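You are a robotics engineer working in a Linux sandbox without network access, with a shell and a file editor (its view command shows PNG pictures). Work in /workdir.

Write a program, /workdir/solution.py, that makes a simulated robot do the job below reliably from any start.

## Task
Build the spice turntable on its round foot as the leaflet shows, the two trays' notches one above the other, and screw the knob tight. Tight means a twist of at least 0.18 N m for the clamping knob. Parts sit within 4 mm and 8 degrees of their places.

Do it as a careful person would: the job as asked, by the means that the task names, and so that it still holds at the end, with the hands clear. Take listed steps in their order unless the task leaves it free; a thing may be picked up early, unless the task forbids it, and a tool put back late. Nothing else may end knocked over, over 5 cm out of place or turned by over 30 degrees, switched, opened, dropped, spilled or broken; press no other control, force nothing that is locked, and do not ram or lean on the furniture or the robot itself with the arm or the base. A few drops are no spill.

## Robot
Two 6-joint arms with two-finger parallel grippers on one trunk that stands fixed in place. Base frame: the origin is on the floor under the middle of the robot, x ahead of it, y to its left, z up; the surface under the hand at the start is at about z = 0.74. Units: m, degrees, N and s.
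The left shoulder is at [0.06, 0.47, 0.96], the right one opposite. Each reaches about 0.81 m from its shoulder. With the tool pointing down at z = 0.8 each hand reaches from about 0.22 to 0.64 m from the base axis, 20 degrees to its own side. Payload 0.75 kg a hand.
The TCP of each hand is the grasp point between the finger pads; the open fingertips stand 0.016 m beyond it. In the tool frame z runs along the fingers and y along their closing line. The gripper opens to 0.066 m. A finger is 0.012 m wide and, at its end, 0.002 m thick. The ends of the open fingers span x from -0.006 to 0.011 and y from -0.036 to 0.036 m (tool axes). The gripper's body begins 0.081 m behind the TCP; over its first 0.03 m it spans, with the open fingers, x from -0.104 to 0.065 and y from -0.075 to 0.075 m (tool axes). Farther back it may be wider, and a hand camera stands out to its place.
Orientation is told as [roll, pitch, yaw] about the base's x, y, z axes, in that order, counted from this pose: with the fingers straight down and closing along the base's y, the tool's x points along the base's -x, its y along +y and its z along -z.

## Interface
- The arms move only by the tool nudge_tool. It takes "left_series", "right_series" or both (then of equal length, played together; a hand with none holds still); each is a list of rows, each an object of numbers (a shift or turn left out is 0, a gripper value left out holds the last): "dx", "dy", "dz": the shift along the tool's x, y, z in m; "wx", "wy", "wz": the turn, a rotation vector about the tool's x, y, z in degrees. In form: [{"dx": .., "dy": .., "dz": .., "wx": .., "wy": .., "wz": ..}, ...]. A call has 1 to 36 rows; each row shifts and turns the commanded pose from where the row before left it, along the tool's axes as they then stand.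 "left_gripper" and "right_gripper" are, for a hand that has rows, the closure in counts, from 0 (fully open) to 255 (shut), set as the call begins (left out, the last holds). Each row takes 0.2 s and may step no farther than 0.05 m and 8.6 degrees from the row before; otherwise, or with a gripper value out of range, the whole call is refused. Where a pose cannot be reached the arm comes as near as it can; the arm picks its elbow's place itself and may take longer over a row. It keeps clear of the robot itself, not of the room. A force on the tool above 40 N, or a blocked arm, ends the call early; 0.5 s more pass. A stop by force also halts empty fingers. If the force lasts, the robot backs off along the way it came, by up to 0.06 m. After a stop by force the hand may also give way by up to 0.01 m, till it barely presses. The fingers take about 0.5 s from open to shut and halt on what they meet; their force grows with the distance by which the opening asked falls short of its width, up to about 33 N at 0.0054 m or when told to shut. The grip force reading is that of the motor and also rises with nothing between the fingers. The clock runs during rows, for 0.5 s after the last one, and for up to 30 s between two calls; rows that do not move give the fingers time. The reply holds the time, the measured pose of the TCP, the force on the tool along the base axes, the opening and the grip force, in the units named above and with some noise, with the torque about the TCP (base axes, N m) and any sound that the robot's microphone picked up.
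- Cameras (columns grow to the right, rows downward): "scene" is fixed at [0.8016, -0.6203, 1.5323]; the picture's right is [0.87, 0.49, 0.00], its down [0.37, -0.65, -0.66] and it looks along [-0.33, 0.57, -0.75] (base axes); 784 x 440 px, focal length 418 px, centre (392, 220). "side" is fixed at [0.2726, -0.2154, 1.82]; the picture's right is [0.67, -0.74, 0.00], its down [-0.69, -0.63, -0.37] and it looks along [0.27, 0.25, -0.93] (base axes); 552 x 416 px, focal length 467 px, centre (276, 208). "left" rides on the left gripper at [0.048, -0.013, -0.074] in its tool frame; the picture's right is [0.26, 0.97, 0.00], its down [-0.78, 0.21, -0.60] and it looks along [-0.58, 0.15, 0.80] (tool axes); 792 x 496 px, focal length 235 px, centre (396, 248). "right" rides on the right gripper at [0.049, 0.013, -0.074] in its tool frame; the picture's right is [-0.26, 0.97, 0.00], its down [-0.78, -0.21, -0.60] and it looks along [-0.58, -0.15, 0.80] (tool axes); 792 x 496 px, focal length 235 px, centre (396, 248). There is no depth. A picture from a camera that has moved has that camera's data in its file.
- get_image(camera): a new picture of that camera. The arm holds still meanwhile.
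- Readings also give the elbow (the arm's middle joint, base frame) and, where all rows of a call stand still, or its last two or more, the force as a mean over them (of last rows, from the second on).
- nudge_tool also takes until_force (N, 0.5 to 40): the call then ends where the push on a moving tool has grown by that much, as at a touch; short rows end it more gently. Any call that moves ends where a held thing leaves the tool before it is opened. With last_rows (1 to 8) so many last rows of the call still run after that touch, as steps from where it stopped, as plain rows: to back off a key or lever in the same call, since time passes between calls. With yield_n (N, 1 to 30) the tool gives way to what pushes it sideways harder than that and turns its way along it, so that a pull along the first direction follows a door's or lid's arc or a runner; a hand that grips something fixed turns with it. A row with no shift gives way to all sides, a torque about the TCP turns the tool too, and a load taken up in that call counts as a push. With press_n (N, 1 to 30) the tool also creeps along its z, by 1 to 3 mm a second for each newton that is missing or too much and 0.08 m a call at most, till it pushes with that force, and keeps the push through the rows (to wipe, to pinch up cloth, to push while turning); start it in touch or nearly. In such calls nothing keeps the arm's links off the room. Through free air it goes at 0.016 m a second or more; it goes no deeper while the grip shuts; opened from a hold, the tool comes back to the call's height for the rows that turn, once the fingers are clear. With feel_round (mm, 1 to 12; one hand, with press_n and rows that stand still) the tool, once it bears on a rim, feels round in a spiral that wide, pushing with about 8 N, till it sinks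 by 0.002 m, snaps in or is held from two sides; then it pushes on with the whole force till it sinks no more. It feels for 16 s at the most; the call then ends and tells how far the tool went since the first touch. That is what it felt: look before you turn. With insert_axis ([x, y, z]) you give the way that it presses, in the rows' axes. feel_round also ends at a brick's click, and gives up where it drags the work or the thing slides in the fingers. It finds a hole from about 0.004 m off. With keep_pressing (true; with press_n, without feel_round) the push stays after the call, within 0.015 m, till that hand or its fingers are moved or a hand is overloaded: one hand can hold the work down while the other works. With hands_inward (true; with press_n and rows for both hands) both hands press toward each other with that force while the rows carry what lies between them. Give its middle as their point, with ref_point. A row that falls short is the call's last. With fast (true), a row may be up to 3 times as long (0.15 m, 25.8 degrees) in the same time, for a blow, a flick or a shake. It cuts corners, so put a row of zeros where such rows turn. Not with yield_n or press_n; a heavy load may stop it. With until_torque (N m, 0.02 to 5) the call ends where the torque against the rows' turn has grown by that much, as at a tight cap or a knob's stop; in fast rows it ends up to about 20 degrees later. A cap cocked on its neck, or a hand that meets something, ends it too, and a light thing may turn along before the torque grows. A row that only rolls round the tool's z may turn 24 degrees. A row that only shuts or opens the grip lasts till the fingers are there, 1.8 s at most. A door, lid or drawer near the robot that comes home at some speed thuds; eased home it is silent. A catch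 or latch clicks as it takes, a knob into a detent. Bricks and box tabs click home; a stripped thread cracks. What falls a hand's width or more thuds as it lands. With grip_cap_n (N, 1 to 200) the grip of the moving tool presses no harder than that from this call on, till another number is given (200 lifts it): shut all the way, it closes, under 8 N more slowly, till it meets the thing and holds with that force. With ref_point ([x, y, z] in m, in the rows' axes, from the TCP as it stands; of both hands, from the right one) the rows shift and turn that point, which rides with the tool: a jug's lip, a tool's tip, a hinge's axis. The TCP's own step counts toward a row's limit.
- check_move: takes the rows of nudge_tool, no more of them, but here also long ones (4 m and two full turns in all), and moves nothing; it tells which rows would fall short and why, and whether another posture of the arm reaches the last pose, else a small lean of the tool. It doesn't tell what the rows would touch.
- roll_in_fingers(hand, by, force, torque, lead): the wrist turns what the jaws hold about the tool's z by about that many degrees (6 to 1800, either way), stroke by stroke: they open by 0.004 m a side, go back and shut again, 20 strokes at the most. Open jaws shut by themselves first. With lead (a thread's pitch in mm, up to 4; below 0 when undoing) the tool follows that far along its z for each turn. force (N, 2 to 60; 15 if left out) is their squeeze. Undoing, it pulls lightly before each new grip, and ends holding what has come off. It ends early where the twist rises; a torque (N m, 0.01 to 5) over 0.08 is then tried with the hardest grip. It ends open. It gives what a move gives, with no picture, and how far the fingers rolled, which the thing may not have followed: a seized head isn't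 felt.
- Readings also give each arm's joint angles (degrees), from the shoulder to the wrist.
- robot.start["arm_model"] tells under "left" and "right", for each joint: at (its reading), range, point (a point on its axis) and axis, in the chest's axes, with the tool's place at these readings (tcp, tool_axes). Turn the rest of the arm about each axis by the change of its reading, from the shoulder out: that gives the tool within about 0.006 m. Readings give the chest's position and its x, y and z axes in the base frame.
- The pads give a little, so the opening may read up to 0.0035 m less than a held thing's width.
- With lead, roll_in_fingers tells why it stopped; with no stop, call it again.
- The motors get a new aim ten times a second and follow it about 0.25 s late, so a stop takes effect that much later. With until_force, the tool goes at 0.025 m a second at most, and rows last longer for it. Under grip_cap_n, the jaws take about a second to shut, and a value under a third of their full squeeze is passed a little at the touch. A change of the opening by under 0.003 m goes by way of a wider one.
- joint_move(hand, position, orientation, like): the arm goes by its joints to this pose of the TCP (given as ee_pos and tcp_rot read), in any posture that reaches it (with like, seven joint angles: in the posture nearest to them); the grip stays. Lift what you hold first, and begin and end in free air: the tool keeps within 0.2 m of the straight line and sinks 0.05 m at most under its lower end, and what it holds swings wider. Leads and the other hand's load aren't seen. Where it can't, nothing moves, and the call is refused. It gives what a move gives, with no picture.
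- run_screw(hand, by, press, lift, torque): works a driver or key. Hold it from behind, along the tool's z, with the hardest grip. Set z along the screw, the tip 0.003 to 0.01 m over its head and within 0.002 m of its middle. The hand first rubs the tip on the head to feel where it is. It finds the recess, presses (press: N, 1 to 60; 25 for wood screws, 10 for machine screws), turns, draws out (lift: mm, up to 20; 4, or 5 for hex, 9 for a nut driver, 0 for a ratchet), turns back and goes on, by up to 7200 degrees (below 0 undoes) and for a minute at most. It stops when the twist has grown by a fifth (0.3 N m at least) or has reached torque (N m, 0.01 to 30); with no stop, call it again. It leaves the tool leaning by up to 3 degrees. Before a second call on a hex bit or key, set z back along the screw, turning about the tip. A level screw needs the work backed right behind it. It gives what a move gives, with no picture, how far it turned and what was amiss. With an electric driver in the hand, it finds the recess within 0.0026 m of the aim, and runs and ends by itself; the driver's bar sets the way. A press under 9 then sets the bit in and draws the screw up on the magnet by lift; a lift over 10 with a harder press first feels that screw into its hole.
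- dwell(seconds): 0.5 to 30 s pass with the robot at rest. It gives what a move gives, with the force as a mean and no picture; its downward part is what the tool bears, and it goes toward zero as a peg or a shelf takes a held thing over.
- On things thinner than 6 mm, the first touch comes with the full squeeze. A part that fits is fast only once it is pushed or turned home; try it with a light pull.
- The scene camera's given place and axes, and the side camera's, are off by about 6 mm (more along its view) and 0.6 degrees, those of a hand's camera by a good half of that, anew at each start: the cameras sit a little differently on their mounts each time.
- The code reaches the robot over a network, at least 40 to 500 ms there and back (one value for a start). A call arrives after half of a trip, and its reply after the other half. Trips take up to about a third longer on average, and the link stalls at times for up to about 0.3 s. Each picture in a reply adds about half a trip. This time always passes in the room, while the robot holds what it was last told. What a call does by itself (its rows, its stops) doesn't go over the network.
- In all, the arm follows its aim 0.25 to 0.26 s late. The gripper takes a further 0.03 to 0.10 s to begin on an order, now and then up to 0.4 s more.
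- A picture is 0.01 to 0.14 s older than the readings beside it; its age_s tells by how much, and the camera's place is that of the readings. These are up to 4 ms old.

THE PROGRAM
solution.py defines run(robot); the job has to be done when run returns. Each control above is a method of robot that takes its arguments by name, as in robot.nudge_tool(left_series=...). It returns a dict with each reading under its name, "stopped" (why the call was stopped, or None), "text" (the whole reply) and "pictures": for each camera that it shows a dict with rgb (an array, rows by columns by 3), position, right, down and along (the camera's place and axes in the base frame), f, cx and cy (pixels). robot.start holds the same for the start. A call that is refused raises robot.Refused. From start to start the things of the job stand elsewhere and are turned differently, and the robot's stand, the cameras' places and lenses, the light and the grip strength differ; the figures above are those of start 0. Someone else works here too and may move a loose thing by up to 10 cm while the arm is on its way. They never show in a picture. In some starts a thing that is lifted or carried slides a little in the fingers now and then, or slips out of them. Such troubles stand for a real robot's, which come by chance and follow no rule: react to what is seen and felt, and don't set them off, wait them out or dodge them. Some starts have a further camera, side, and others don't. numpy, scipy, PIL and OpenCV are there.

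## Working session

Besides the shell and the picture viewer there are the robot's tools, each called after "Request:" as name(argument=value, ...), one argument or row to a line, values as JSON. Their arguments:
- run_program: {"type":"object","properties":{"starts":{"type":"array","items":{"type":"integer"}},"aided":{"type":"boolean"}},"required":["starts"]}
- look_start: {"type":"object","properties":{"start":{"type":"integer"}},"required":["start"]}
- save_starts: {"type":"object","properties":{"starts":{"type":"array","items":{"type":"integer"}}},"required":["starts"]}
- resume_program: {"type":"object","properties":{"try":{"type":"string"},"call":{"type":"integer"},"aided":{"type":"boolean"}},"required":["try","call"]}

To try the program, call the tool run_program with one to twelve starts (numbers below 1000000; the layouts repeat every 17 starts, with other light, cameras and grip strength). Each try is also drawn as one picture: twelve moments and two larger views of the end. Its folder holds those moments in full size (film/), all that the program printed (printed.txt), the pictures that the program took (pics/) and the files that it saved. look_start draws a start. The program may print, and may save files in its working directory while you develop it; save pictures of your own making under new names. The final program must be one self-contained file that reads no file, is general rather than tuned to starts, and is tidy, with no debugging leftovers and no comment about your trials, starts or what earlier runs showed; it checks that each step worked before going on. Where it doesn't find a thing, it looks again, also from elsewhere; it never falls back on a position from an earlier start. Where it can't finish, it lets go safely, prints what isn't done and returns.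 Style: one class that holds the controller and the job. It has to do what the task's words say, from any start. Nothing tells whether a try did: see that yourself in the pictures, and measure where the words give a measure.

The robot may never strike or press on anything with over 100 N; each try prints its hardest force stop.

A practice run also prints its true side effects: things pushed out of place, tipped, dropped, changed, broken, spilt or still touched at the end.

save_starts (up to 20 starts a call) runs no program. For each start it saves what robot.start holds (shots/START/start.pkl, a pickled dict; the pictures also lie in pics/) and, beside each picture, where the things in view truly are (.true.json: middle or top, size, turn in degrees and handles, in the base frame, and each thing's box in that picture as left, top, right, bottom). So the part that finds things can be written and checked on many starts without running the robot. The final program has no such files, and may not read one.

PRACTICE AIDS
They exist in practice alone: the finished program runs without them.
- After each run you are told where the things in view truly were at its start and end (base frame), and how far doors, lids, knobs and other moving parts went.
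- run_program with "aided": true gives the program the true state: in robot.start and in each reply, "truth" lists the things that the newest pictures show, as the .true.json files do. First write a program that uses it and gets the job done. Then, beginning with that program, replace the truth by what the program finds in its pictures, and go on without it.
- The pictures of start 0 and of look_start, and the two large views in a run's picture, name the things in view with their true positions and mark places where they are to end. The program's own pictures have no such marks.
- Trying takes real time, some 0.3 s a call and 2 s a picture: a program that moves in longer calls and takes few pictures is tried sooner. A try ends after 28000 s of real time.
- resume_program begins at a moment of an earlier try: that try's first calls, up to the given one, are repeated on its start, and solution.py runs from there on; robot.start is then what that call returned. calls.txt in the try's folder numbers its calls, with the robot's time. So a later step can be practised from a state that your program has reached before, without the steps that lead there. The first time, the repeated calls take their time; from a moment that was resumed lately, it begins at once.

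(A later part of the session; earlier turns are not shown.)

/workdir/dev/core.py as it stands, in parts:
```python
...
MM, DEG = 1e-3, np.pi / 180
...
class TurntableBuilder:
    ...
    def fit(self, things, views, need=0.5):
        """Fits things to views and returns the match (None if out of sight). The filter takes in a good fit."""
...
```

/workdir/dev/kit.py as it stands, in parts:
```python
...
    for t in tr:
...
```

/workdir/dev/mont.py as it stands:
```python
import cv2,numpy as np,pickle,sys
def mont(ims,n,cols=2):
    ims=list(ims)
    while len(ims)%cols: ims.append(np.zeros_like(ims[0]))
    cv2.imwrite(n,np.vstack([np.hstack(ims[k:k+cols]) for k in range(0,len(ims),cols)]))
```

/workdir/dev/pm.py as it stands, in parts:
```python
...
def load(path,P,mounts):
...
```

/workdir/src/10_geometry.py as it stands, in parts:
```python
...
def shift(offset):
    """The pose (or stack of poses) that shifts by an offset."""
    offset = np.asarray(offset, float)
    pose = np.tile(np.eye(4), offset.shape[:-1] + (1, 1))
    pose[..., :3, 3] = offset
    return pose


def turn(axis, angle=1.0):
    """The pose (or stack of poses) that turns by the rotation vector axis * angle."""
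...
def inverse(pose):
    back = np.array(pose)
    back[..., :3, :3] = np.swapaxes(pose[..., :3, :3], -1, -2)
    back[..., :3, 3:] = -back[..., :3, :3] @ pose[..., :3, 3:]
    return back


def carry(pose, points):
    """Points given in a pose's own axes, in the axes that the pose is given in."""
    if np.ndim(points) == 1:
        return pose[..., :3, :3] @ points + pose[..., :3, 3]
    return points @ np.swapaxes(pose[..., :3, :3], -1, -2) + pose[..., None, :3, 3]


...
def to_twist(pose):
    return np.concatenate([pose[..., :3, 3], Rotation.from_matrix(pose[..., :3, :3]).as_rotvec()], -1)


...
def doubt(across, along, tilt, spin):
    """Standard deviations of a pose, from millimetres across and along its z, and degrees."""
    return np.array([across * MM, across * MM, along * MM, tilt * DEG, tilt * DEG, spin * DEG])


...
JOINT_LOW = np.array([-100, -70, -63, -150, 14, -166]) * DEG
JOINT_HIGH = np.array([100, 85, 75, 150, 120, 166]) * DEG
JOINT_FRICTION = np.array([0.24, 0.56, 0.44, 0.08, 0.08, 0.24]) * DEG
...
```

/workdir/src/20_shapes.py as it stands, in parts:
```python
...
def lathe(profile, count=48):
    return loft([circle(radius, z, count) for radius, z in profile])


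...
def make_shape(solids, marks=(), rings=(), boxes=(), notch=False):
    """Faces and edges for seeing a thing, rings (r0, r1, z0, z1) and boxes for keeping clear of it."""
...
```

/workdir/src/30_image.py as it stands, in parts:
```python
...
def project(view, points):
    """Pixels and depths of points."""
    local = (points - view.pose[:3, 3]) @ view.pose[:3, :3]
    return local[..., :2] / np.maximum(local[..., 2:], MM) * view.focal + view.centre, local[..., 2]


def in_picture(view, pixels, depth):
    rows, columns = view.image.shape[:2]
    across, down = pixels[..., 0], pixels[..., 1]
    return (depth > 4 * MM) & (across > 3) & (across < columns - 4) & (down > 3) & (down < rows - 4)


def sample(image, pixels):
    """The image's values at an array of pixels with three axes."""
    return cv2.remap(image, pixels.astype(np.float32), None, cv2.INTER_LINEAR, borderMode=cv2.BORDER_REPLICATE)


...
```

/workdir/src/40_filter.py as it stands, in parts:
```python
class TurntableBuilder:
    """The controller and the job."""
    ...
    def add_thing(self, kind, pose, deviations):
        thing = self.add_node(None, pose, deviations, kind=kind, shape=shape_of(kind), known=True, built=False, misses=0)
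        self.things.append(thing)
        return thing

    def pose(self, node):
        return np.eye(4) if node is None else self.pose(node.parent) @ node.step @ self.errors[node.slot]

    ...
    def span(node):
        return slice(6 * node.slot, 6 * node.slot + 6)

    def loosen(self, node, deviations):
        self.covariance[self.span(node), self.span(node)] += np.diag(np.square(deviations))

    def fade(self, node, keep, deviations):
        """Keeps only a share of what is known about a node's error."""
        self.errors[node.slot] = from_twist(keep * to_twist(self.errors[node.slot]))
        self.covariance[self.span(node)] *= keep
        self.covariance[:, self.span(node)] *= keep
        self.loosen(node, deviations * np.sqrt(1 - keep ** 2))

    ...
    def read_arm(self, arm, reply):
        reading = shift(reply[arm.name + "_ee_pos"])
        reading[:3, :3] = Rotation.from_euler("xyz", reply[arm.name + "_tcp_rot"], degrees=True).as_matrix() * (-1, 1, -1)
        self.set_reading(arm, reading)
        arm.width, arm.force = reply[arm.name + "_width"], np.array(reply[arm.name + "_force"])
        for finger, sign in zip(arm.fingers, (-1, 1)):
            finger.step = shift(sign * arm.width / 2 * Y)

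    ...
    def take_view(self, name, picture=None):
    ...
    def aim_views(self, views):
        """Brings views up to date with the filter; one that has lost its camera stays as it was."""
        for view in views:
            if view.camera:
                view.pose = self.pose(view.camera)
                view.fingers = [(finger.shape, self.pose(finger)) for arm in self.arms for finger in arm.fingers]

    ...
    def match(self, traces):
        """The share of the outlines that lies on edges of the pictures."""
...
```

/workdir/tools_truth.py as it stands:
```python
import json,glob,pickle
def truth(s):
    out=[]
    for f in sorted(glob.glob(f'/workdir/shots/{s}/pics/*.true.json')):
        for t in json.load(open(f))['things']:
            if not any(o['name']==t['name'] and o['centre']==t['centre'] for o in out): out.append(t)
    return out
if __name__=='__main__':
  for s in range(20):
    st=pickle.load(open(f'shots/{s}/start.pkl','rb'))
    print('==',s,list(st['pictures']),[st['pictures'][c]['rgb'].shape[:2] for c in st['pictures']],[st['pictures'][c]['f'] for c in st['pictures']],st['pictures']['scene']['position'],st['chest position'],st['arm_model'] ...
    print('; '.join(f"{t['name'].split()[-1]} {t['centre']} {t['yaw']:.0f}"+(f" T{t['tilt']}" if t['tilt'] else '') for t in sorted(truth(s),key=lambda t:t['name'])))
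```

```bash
    def other(self, arm):
        return self.arms[arm is self.arms[0]]

    def in_hand(self, arm):
        return inverse(self.pose(arm.hand)) @ self.pose(arm.held)

    def clearance(self, arm, postures):
        """For each posture, how near the arm and its load come to anything else."""
        load = carry(self.in_hand(arm), arm.held.shape.points) if arm.held else None
        balls, other = self.arm_balls(arm, postures, arm.width, load), self.other(arm)
        result = self.gaps(balls, [arm.held]).min(1)
        theirs = self.arm_balls(other, other.joints[None], other.width)[0]
        fingers = np.c_[carry(self.pose(other.hand), np.outer([0, -0.045], Z)), other.width / 2 + np.array([0.015, 0.035])]
        for ball in np.r_[theirs[theirs[:, 3] > 0], fingers]:
            result = np.minimum(result, (norm(balls[..., :3] - ball[:3], axis=2) - balls[..., 3] - ball[3]).min(1))
        return result

    def route(self, arm, goal, margin=0.025):
        """A way through postures to the goal that keeps a margin, except next to its two ends."""
        ends = np.array([arm.joints, goal])
        tools, rooms = self.tool_at(arm, ends), self.clearance(arm, ends)
        stations = [self.tool_at(arm, ends.mean(0)), *tools]
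        vias = [shift(up * Z + back * unit((arm.shoulder - tool)[:3, 3] * (1, 1, 0))) @ tool @ shift(-out * Z)
                for tool, up, (back, out) in product(stations, (0, 0.04, 0.09, 0.15, 0.22, 0.3),
                                                     ((0, 0), (0.07, 0), (0.16, 0), (0.28, 0), (0, 0.06)))]
        vias = self.solve(arm, np.array(vias))
        postures = np.r_[ends, vias[np.isfinite(strain(vias))]]
        lengths = norm((postures[:, None] - postures) * (0.5, 0.5, 0.35, 0.15, 0.2, 0.08), axis=2) + 0.03
        checked = set()
        while True:
            _, previous = dijkstra(lengths, indices=1, return_predecessors=True)
            if previous[0] < 0:
                return None
            way = [0]
            while way[-1] != 1:
                way.append(previous[way[-1]])
            for leg in set(zip(way, way[1:])) - checked:
                path = np.linspace(*postures[list(leg)], int(lengths[leg] / 0.015))
                away = norm(self.tool_at(arm, path)[:, None, :3, 3] - tools[:, :3, 3], axis=2)
                tight = self.clearance(arm, path) < np.minimum((rooms - 3 * MM + 0.2 * away).min(1), margin)
                checked.add(leg)
                if tight.any():
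                    lengths[leg] = lengths[leg[::-1]] = np.inf
                    for end in (0, -1):
                        if tight[end]:
                            lengths[leg[end]] = lengths[:, leg[end]] = np.inf
                    break
            else:
                return postures[way]

    # ------------------------------------------------------------ moving

    def call(self, control, **arguments):
        reply = getattr(self.robot, control)(**arguments)
        for arm in self.arms:
            self.read_arm(arm, reply)
        return reply

    def drive(self, arm, path, free=True, rest=0, **options):
        """Runs through postures, a row each, with the command leading by the joints' friction and sag.

        In free air, what is left of the error teaches the bias. Returns whether all rows ran.
        """
        commands = [arm.command]
        for last, joints in zip([arm.joints, *path], path):
            arm.drag = np.clip(arm.drag + (joints - last) / (0.06 * DEG), -1, 1)
            commands.append(joints - sag(joints) + arm.bias + JOINT_FRICTION * arm.drag)
        poses = tool_pose(np.array(commands))
        twists = to_twist(inverse(poses[:-1]) @ poses[1:]) / (1, 1, 1, DEG, DEG, DEG)
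        rows = [dict(zip(("dx", "dy", "dz", "wx", "wy", "wz"), twist.tolist())) for twist in twists] + [{}] * rest
        for first in range(0, len(rows), 36):
            reply = self.call("nudge_tool", **{arm.name + "_series": rows[first:first + 36]}, **options)
            if reply["stopped"]:
                self.resume(arm)
                return False
        arm.command = commands[-1]
        if free:
            arm.bias = arm.bias + 0.7 * np.clip(path[-1] - arm.joints, -2 * DEG, 2 * DEG)
        return True

    @staticmethod
    def resume(arm):
        """Takes up the command again after the robot has ended or made a move by itself."""
        arm.drag = np.zeros(6)
        arm.command = arm.joints - sag(arm.joints) + arm.bias

    def travel(self, arm, goal):
        """Goes to a posture by a clear way, easing in and out."""
        way = self.route(arm, goal)
        way = self.route(arm, goal, 0.012) if way is None else way
        if way is None:
            raise RuntimeError(f"the {arm.name} arm has no clear way")
        path = np.concatenate([np.linspace(a, b, 30) for a, b in zip(way, way[1:])])
        poses = tool_pose(path)
        steps = to_twist(inverse(poses[:-1]) @ poses[1:])
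        effort = np.r_[0, np.cumsum(np.maximum(norm(steps[:, :3], axis=1) / 0.03, norm(steps[:, 3:], axis=1) / (6 * DEG)))]
        count = int(effort[-1]) + 4
        pace = np.minimum(np.minimum(np.arange(count) + 0.7, count - 0.5 - np.arange(count)), 3)
        marks = np.cumsum(pace) / pace.sum() * effort[-1]
        return self.drive(arm, np.stack([np.interp(marks, effort, joint) for joint in path.T], 1))

    def glide(self, arm, pose, step=0.012, **options):
        """Goes straight to a pose, by about so long a step a row."""
        twist = to_twist(inverse(self.pose(arm.hand)) @ pose)
        count = int(max(norm(twist[:3]) / step, norm(twist[3:]) / (4 * DEG))) + 2
        path = self.solve(arm, between(self.pose(arm.hand), pose, count))
        path = path[1:] + arm.joints - path[0]
        if np.any((path < JOINT_LOW - 7 * DEG) | (path > JOINT_HIGH + 5 * DEG)):
            raise RuntimeError(f"the {arm.name} arm does not reach")
        return self.drive(arm, path, **options)

    def settle(self, arm, pose, point=np.zeros(3), within=0.7 * MM, tries=6):
        """Corrects the tool till a point that rides on it is where the pose puts it."""
        for _ in range(tries):
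            off = inverse(pose) @ self.pose(arm.hand)
            miss = (carry(self.pose(arm.hand), point) - carry(pose, point)) * (1, 1, 0.5)
            if norm(miss) < within and norm(to_twist(off)[3:]) < 1.2 * DEG:
                return True
            self.glide(arm, pose)
        return False

    def grip(self, arm, opening):
        counts = int(np.clip(round(255 * (1 - opening / OPEN)), 0, 255))
        self.call("nudge_tool", **{arm.name + "_series": [{}], arm.name + "_gripper": counts})

EOF
cat > build.sh <<'EOF'
#!/bin/bash
cd /workdir; cat src/*.py > dev/core.py
EOF
chmod +x build.sh; ./build.sh
python -c "
import pickle
st=pickle.load(open('shots/0/start.pkl','rb')); print(st['arm_model']['left']['range'])"
cat > dev/kit.py <<'EOF'
import sys,pickle,time,os,json
sys.path.insert(0,'/workdir/dev'); sys.path.insert(0,'/workdir')
from core import *
from mont import mont
np.set_printoptions(suppress=True,linewidth=200,precision=2)
def start_of(s): return Record(start=pickle.load(open(f'/workdir/shots/{s}/start.pkl','rb')))
def kind_of(t):
    k=t['name'].split()[-1]
    return ('left board' if t['centre'][1]>0 else 'right board') if k=='board' else k
def true_pose(t): return shift([*t['centre'][:2],t['foot_top_z'][0]])@turn(Z,t['yaw']*DEG)
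def from_truth(b,tr,sig=doubt(.5,.3,.1,.4)):
    for t in tr:
        if kind_of(t) in DRAWINGS and not t['tilt']: b.add_thing(kind_of(t),true_pose(t),sig)
def picture(b,view,things=None,k=1,balls=None,crop=None):
    im=cv2.resize(np.ascontiguousarray(view.image[...,::-1]),None,fx=k,fy=k,interpolation=cv2.INTER_CUBIC); im=(255*(np.clip(im,0,255)/255.)**.75).astype(np.uint8)
    known=[t for t in b.things if t.known]; bl=[(t.shape,b.pose(t)) for t in known]+view.fingers
    for sh,po in (bl if things is None else [(t.shape,b.pose(t)) for t in things]):
        o=outline(view,sh,po,bl,most=3000)
        for u in (project(view,carry(po,o.local))[0]+.5)*k-.5: cv2.circle(im,(int(round(u[0])),int(round(u[1]))),0 if k<3 else 1,(0,255,0),-1)
    if balls is not None:
        uv,z=project(view,balls[:,:3])
        for u,d,r in zip((uv+.5)*k,z,balls[:,3]):
            if d>.02: cv2.circle(im,(int(u[0]),int(u[1])),int(r*view.focal/d*k),(0,200,255),1)
    if crop is not None:
        u=(project(view,np.array(crop[0]))[0]+.5)*k; im=cv2.getRectSubPix(im,(crop[1],crop[2]),(float(round(u[0]))+.5,float(round(u[1]))+.5))
    return np.ascontiguousarray(im[::-1,::-1]) if view.name in('left','right') else im
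EOF
export OMP_NUM_THREADS=1; python -c "
import sys;sys.path.insert(0,'dev')
from kit import *
for s in range(20):
    t=time.time(); b=TurntableBuilder(start_of(s)); out=[]
    for arm in b.arms:
        v=b.take_view(arm.name,b.robot.start['pictures'][arm.name])
        out.append(np.array([b.fit(arm.fingers,[v],need=2) for k in range(4)]))
    print(s,*out,round(time.time()-t,1))
"
```

```text
[[-175.0, 175.0], [-104.0, 70.0], [0.0, 0.0], [2.0, 178.0], [-175.0, 175.0], [-105.0, 126.0], [-175.0, 175.0]]
0 [0.81 0.8  0.8  0.81] [0.65 0.65 0.65 0.65] 0.8
1 [0.81 0.81 0.81 0.82] [0.72 0.72 0.72 0.72] 0.8
2 [0.36 0.41 0.4  0.32] [0.69 0.69 0.69 0.7 ] 0.7
3 [0.39 0.41 0.37 0.41] [0.69 0.68 0.69 0.69] 0.7
4 [0.75 0.75 0.75 0.75] [0.68 0.68 0.68 0.68] 0.6
5 [0.78 0.78 0.78 0.78] [0.75 0.75 0.75 0.75] 0.6
6 [0.74 0.75 0.75 0.75] [0.75 0.75 0.74 0.75] 0.4
7 [0.77 0.78 0.77 0.77] [0.72 0.72 0.72 0.72] 0.6
8 [0.77 0.76 0.77 0.76] [0.67 0.68 0.67 0.68] 0.7
9 [0.76 0.76 0.76 0.76] [0.75 0.75 0.75 0.75] 0.5
10 [0.75 0.74 0.74 0.74] [0.75 0.74 0.75 0.75] 0.5
11 [0.74 0.74 0.75 0.75] [0.75 0.75 0.75 0.76] 0.5
12 [0.73 0.73 0.73 0.73] [0.76 0.76 0.75 0.75] 0.5
13 [0.76 0.77 0.76 0.77] [0.39 0.32 0.74 0.73] 0.5
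14 [0.4  0.38 0.39 0.38] [0.67 0.68 0.67 0.67] 0.7
15 [0.79 0.79 0.79 0.79] [0.66 0.67 0.67 0.66] 0.7
16 [0.79 0.79 0.79 0.79] [0.75 0.75 0.75 0.75] 0.7
17 [0.3  0.29 0.32 0.31] [0.68 0.68 0.67 0.67] 0.8
18 [0.67 0.6  0.65 0.67] [0.7 0.7 0.7 0.7] 0.7
19 [0.76 0.76 0.76 0.76] [0.71 0.71 0.71 0.71] 0.7
```

```bash
cd /workdir; sed -i 's/np.array(\[100, 85, 75/np.array([100, 67, 75/' src/10_geometry.py; ./build.sh; export OMP_NUM_THREADS=1; python -c "
import sys;sys.path.insert(0,'dev')
from kit import *
ims=[]
for s in range(20):
    b=TurntableBuilder(start_of(s)); out=[]
    for arm in b.arms:
        v=b.take_view(arm.name,b.robot.start['pictures'][arm.name])
        for k in range(12):
            b.errors[v.camera.slot]=shift(b.random.normal(size=3)*.003*(k>0)); b.aim_views([v])
            q=b.fit(arm.fingers,[v],need=.55)
            if q>.55: break
        out+=[k,round(q,2),round(b.fit(arm.fingers,[v]),2),to_twist(b.errors[v.camera.slot])/doubt(1,1,1,1)]
        if s in(2,3) and arm.side>0: ims.append(picture(b,v))
    print(s,*out)
b=TurntableBuilder(start_of(5)); v=b.take_view('scene',b.robot.start['pictures']['scene']); a=b.arms[1]
ims.append(picture(b,v,k=3,balls=v.balls,crop=(carry(b.pose(a.hand),-.08*Z),792,496)))
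b=TurntableBuilder(start_of(0)); v=b.take_view('scene',b.robot.start['pictures']['scene']); a=b.arms[1]
ims.append(picture(b,v,k=3,balls=v.balls,crop=(carry(b.pose(a.hand),-.1*Z),792,496)))
mont(ims,'v/a.png')
"
```

```text
0 0 0.8 0.8 [-0.93  1.29  1.37 -0.25  0.2  -0.3 ] 0 0.65 0.65 [-3.53  2.7   2.02 -0.22 -0.09  0.02]
1 0 0.81 0.82 [-1.3  -3.53 -2.37  0.04 -0.07 -0.07] 0 0.72 0.72 [-2.12  0.66 -2.37  0.17  0.16 -0.31]
2 1 0.75 0.74 [ 0.49  0.28  6.19 -0.38 -0.04  0.13] 0 0.69 0.69 [ 1.97  1.55  0.95 -0.07  0.3  -0.02]
3 1 0.74 0.74 [-1.22  0.71  5.64 -0.1  -0.26  0.03] 0 0.69 0.68 [ 1.4  -2.93 -0.24 -0.31  0.32 -0.24]
4 0 0.75 0.75 [-1.93 -3.14  4.22  0.04  0.24  0.25] 0 0.68 0.67 [-0.88 -1.73  3.36 -0.53 -0.2   0.1 ]
5 0 0.78 0.78 [ 2.79 -2.18 -3.08 -0.39 -0.12 -0.21] 0 0.75 0.75 [-0.99  2.21  2.8  -0.2   0.25  0.06]
6 0 0.74 0.75 [-0.63  1.65  1.2   0.09  0.06 -0.34] 0 0.75 0.74 [-1.56 -0.08 -2.44  0.05  0.06 -0.22]
7 0 0.78 0.77 [ 1.88 -1.84  0.8   0.06 -0.01  0.3 ] 0 0.72 0.72 [-1.59 -0.14  4.64 -0.31  0.13  0.34]
8 0 0.77 0.76 [-0.43 -0.27 -4.49  0.03 -0.2  -0.05] 0 0.68 0.68 [-1.77 -3.84 -2.44 -0.14 -0.03 -0.39]
9 0 0.76 0.76 [ 0.14  2.02 -0.43 -0.04 -0.42  0.05] 0 0.75 0.75 [ 1.28 -0.78 -4.87  0.31  0.29  0.22]
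10 0 0.74 0.75 [ 0.49 -1.    2.73 -0.24 -0.07 -0.19] 0 0.75 0.75 [-1.37 -1.46  0.16 -0.05 -0.19  0.21]
11 0 0.74 0.74 [-1.71 -0.78 -5.7   0.26 -0.23 -0.36] 0 0.75 0.75 [ 1.05  0.04 -5.87  0.27 -0.05 -0.24]
12 0 0.73 0.74 [ 0.53 -0.05  5.13  0.04 -0.18  0.02] 0 0.76 0.75 [-1.91 -0.08  4.27 -0.22 -0.49  0.21]
13 0 0.77 0.77 [ 2.83  1.54  0.35 -0.15 -0.21  0.32] 0 0.7 0.73 [-0.45  0.67  7.29 -0.29  0.12 -0.03]
14 11 0.18 0.3 [-4.85  2.52 -7.42  0.    0.    0.  ] 0 0.67 0.67 [ 2.48 -2.76  2.64 -0.29  0.19 -0.09]
15 0 0.79 0.79 [-0.31 -1.84 -0.74 -0.2   0.12  0.09] 0 0.67 0.67 [-1.64 -0.28  0.08 -0.04  0.32  0.01]
16 0 0.79 0.78 [ 0.31 -1.29  6.28  0.2  -0.19 -0.19] 0 0.75 0.75 [ 0.41  4.35 -1.54 -0.02  0.05  0.09]
17 2 0.74 0.74 [ -0.85  -0.67 -13.07   0.04  -0.23   0.15] 0 0.68 0.66 [-1.03 -1.83  5.68  0.08  0.   -0.15]
18 0 0.68 0.68 [-0.58  0.69  5.99  0.12 -0.08  0.  ] 0 0.7 0.7 [ 1.6  -2.52 -3.21  0.09 -0.04  0.01]
19 0 0.76 0.76 [-0.54 -1.85 -1.36 -0.17 -0.34  0.02] 0 0.71 0.72 [-0.18 -7.18  1.21  0.18 -0.02 -0.28]
```

View /workdir/v/a.png

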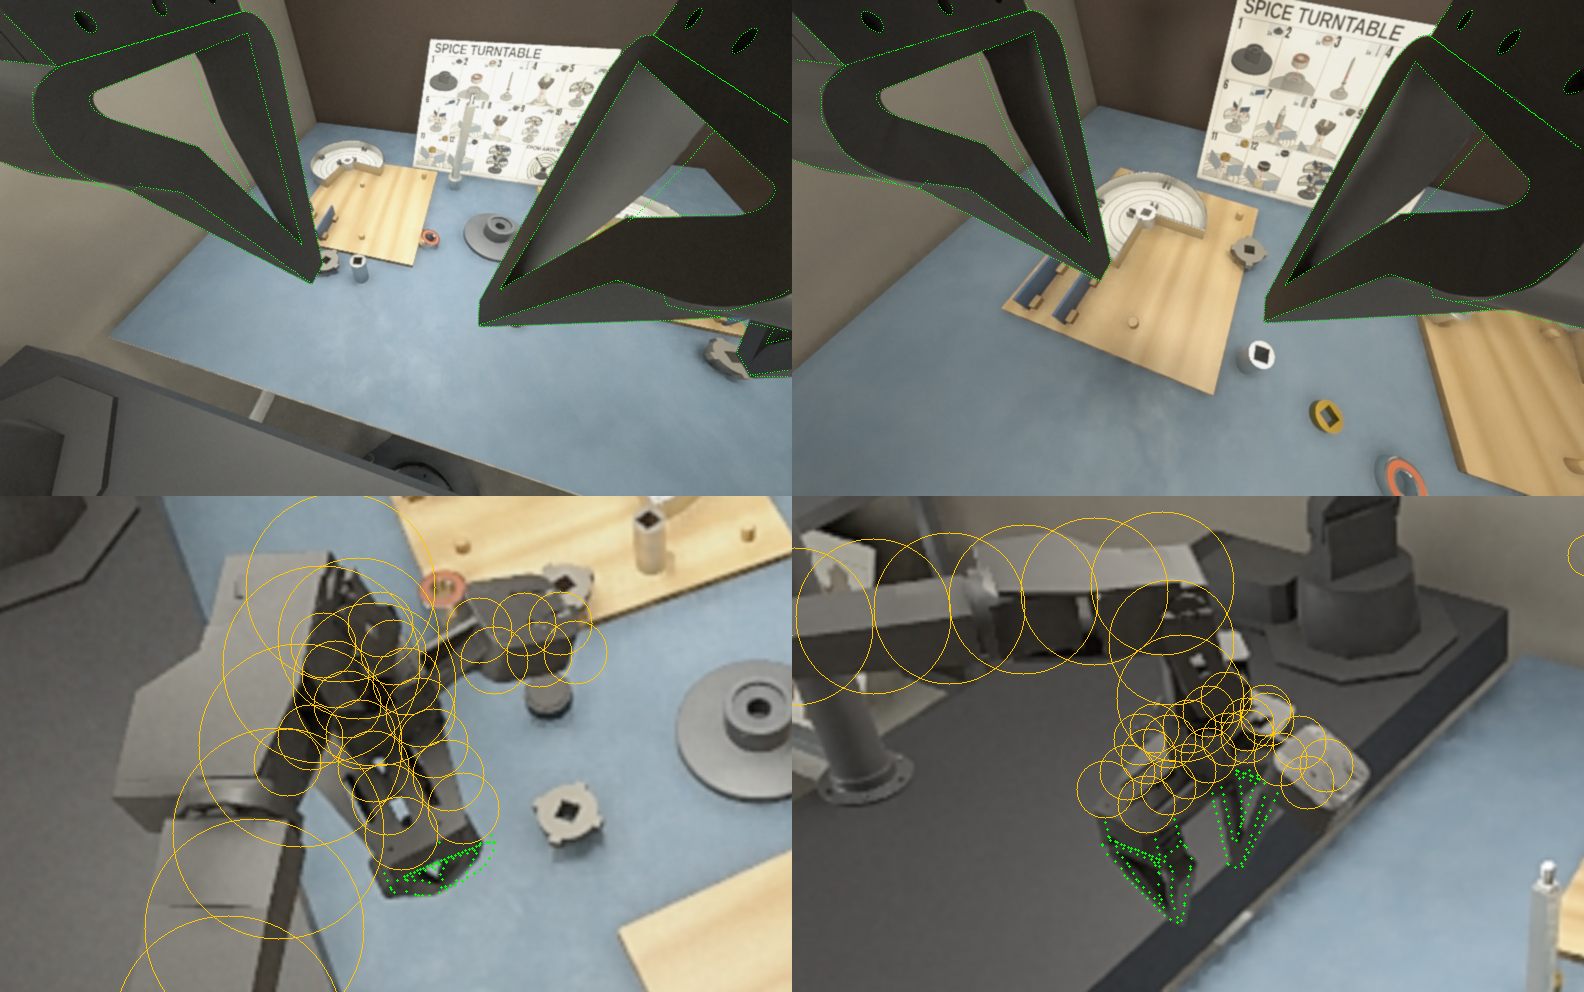

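```bash
cd /workdir; cat > src/45_look.py <<'EOF'
    def find_mount(self, arm, view):
        """Finds how a hand's camera sits from the fingers in its picture."""
        camera, deviations = self.cameras[arm.name], doubt(2.4, 2.6, 0.3, 0.3)
        for need, ahead in product((0.62, 0.55, 0.5), (0, 4, -4, 8, -8, 12, -12, 16, -16)):
            self.fade(camera, 0, deviations)
            self.errors[camera.slot] = shift(ahead * MM * Z)
            self.aim_views([view])
            if self.fit(arm.fingers, [view], need) >= need:
                self.loosen(camera, doubt(0.3, 0.3, 0.2, 0.2))
                self.fit(arm.fingers, [view], need)
                return True
        self.fade(camera, 0, deviations)
        return False

    def follow(self, thing, views):
        """Fits a thing where it is thought to be, else a little aside. Returns the match."""
        quality = self.fit([thing], views, GOOD_MATCH)
        if quality is not None and quality < GOOD_MATCH:
            covariance = self.covariance.copy()
            self.loosen(thing, doubt(3, 0.3, 0.3, 3))
            looser = self.fit([thing], views, max(GOOD_MATCH, quality + 0.15)) or 0
            if looser >= max(GOOD_MATCH, quality + 0.15):
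                return looser
            self.covariance = covariance
            if quality >= FAIR_MATCH:
                return self.fit([thing], views, FAIR_MATCH)
        return quality

    def take_in(self, view):
        """Fits all known things in a view, the plainest first, and notes how well each one showed."""
        traces = self.trace([thing for thing in self.things if thing.known], [view])
        view.matches = {}
        for trace in traces:
            spread = np.sqrt(np.trace(self.covariance[self.span(trace.thing), self.span(trace.thing)][:3, :3]))
            trace.rank = len(trace.local) * trace.gap / (1 + spread / (2 * MM))
        for trace in sorted(traces, key=lambda t: -t.rank):
            view.matches[trace.thing.slot] = self.follow(trace.thing, [view]) or 0
        return view

    def look(self, name):
        return self.take_in(self.take_view(name))

EOF
cat > src/35_tables.py <<'EOF'
HAND_WOBBLE = doubt(0.5, 0.5, 0.12, 0.15)
GOOD_MATCH, FAIR_MATCH = 0.58, 0.45


EOF
./build.sh; export OMP_NUM_THREADS=1; cat > dev/t1.py <<'EOF'
from kit import *
from tools_truth import truth
def run(s,show=True):
    b=TurntableBuilder(start_of(s)); from_truth(b,truth(s),doubt(1,.2,.1,.5))
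    for arm in b.arms:
        v=b.take_view(arm.name,b.robot.start['pictures'][arm.name]); print(b.find_mount(arm,v))
    V=[]
    for n,p in b.robot.start['pictures'].items():
        v=b.take_in(b.take_view(n,p)); V.append(v)
        if show: print(n,{b.nodes[k].kind[:4]:int(q*100) for k,q in v.matches.items()})
    for i,l in enumerate(pickle.load(open(f'/workdir/runs/006_start{s}/log.pkl','rb'))):
        for arm in b.arms: b.read_arm(arm,l['st'])
        t=time.time(); v=b.take_in(b.take_view(l['cam'],l['pic'])); V.append(v)
        if show and i%4==0: print(l['cam'],round(time.time()-t,1),' '.join(f'{b.nodes[k].kind[:4]}{int(q*100)}' for k,q in v.matches.items()),to_twist(b.errors[v.camera.arm.hand.slot])/doubt(1,1,1,1))
    return b,V
def top(b,V,z,x0=.15,x1=1.15,y0=-.75,y1=.75,res=.001):
    xs,ys=np.meshgrid(np.arange(x1,x0,-res),np.arange(y1,y0,-res),indexing='ij'); P=np.dstack([xs,ys,xs*0+z]); S=[]
    for v in V:
        uv,d=project(v,P); im=sample(v.image,uv); im[~in_picture(v,uv,d)|(im.max(2)<60)]=np.nan; S.append(im.astype(np.float16))
    return np.nan_to_num(np.nanmedian(S,0)).astype(np.uint8)[...,::-1]
if __name__=='__main__':
    b,V=run(11)
    cv2.imwrite('/workdir/v/a.png',top(b,V[4::3],.74))
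EOF
cd dev; python t1.py 2>&1 | tail -30
```

```text
/workdir/dev/t1.py:20: RuntimeWarning: All-NaN slice encountered
  return np.nan_to_num(np.nanmedian(S,0)).astype(np.uint8)[...,::-1]
True
True
scene {'tray': 64, 'foot': 78, 'left': 75, 'pole': 65, 'bear': 57, 'supp': 48, 'knob': 62, 'divi': 51, 'coll': 66}
right {'tray': 29, 'left': 84, 'foot': 75, 'supp': 58, 'knob': 57, 'divi': 57, 'coll': 88, 'bear': 68}
left {'tray': 65, 'left': 81, 'bear': 72, 'foot': 84, 'supp': 47, 'pole': 69, 'coll': 90, 'knob': 67, 'divi': 21}
side {'tray': 76, 'left': 80, 'foot': 76, 'pole': 57, 'supp': 64, 'bear': 78, 'knob': 79, 'divi': 76, 'coll': 79}
left 0.2 tray76 left85 tray63 foot78 pole55 supp70 divi75 divi91 supp62 bear72 [0.23 0.27 0.19 0.01 0.02 0.  ]
left 0.1 tray65 foot84 bear67 left94 pole82 supp65 knob58 coll85 supp75 divi58 divi84 tray58 [-0.26  0.28  0.32 -0.02  0.03  0.04]
left 0.1 tray69 foot88 left88 divi90 divi88 [ 0.11  0.2   0.53 -0.04 -0.05  0.05]
left 0.2 tray77 tray59 supp76 foot70 left86 pole65 bear74 knob51 supp56 coll43 divi59 [0.22 0.06 0.11 0.09 0.08 0.03]
left 0.2 tray74 tray56 foot70 left97 supp82 bear72 pole60 supp55 divi55 divi58 [ 0.03 -0.16 -0.33  0.05  0.02 -0.  ]
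left 0.1 tray64 foot73 pole69 bear63 left96 supp60 knob56 coll51 [ 0.25  0.05  0.07 -0.04 -0.01 -0.05]
right 0.2 tray70 tray73 left83 foot75 supp76 supp64 divi68 divi79 pole57 bear72 divi75 divi73 [ 0.34 -0.33 -0.1  -0.03 -0.06 -0.02]
right 0.2 tray66 pole68 divi83 divi68 knob82 coll90 tray69 bear78 foot66 left80 [ 0.12 -0.22  0.12  0.04 -0.07 -0.06]
right 0.0 tray70 [-0.08  0.08  0.35 -0.05 -0.03 -0.  ]
right 0.3 tray74 foot76 supp67 left78 bear69 divi55 supp59 knob78 divi59 divi78 pole35 tray55 [-0.29 -0.49  0.33 -0.04 -0.    0.01]
right 0.2 tray75 divi72 divi83 foot71 [-0.14  0.08  0.1  -0.01 -0.13  0.  ]
```

View /workdir/v/a.png

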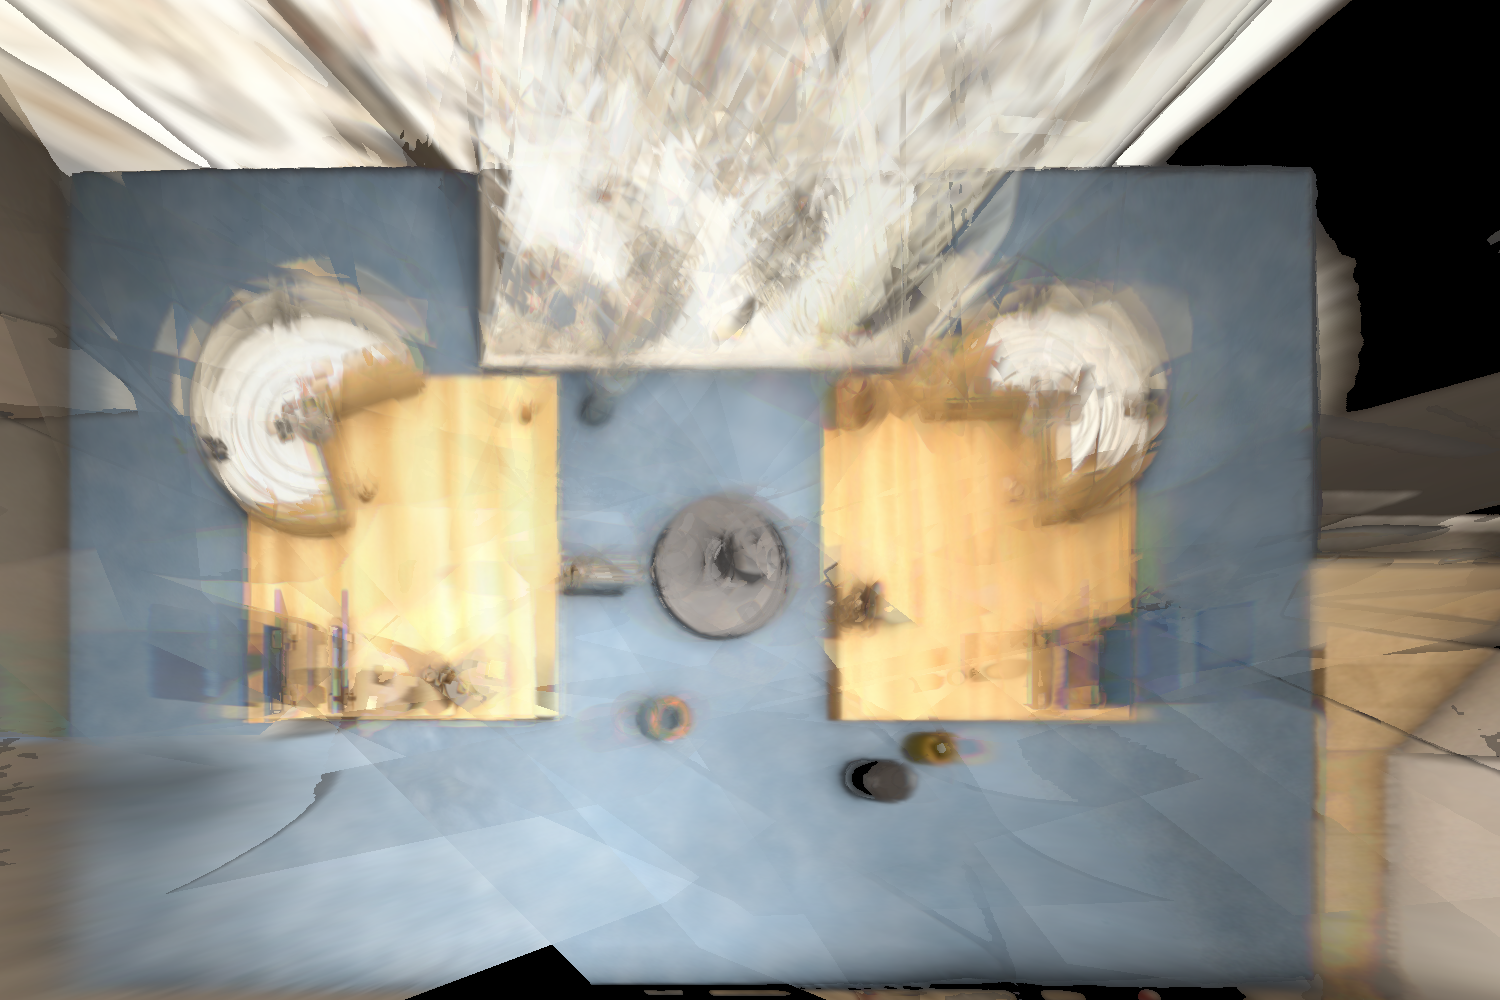

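```bash
cd /workdir/dev; export OMP_NUM_THREADS=1; cat > t2.py <<'EOF'
from t1 import *
b,V=run(11,False)
for v in V: v.camera=None
V=V[4:]+V[:1]+V[3:4]
rb=b.add_thing('right board',shift((.595,-.225,.74))@turn(Z,-np.pi/2),doubt(3,.2,.1,1)); print(b.fit([rb],V[::2]),to_twist(b.pose(rb))/doubt(1,1,1,1))
lb=[t for t in b.things if t.kind=='left board'][0]
DRAWINGS['leaf']=lambda:make_shape([box(0,297,-210,210,-1,0)])
t=b.add_thing('leaf',shift((.78,.06,.745))@turn(Y,-52*DEG),doubt(8,8,3,1))
for k in range(3): print(b.fit([t],V[-8:],.2),to_twist(b.pose(t))/doubt(1,1,1,1)); b.loosen(t,doubt(3,3,1,1))
for name,bd,p,rs,h in (('a',lb,(.645,.385),(5,6,7),14),('b',lb,(.725,.228),(5,6,7),14),('c',lb,(.47,.29),(5,6,7),14),('d',rb,(.472,-.222),(5,6,7),14),('e',rb,(.725,-.105),(19,20,21,22),36)):
  for r in rs:
    DRAWINGS[name+str(r)]=lambda:make_shape([lathe([(0,0),(r,0),(r,h)]+([(0,h)] if r<10 else [(11,h),(11,1),(0,1)]),24)])
    t=b.add_thing(name+str(r),shift((*p,.752)),doubt(8,2,.1,.1)); print(name,r,round(b.fit([t],V,.05) or 0,2),(inverse(b.pose(bd))@b.pose(t))[:3,3]*1e3); t.known=r==rs[1]
DRAWINGS['plat']=lambda:make_shape([box(-200,170,-600,600,-60,0)])
t=b.add_thing('plat',shift((0,0,.833)),doubt(8,8,.01,.01))
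mont([picture(b,V[-2],k=2)[:880,:1500],picture(b,V[-1],k=3)[300:1180,:1500]],'/workdir/v/a.png',1)
EOF
python t2.py
```

```text
True
True
0.754788780934215 [ 594.82 -226.24  740.08   -0.05    0.04  -90.01]
0.7655946793549574 [777.53  58.04 745.6    0.29 -60.25   0.23]
0.7678370098398226 [777.53  58.04 745.59   0.29 -60.23   0.23]
0.7666617461968424 [777.53  58.04 745.59   0.29 -60.23   0.23]
a 5 0.23 [-35.23  49.75   8.88]
a 6 0.47 [-34.89  50.06   9.85]
a 7 0.09 [-40.07  84.18  11.31]
b 5 0.35 [117.73 122.05  14.78]
b 6 0.51 [119.04 125.5   12.72]
b 7 0.17 [159.1  131.99  16.24]
c 5 0.12 [  57.3  -123.97   12.15]
c 6 0.07 [  35.79 -109.57   12.04]
c 7 0.03 [  55.91 -124.98   11.86]
d 5 0.08 [ -14.18 -121.45   13.28]
d 6 0.14 [ -14.75 -124.51   17.7 ]
d 7 0.28 [ -16.96 -121.08    6.  ]
e 19 0.27 [-110.28  130.35   11.23]
e 20 0.29 [-109.83  129.31   10.93]
e 21 0.15 [-105.19  125.25    9.15]
e 22 0.16 [-105.46  128.78    7.92]
```

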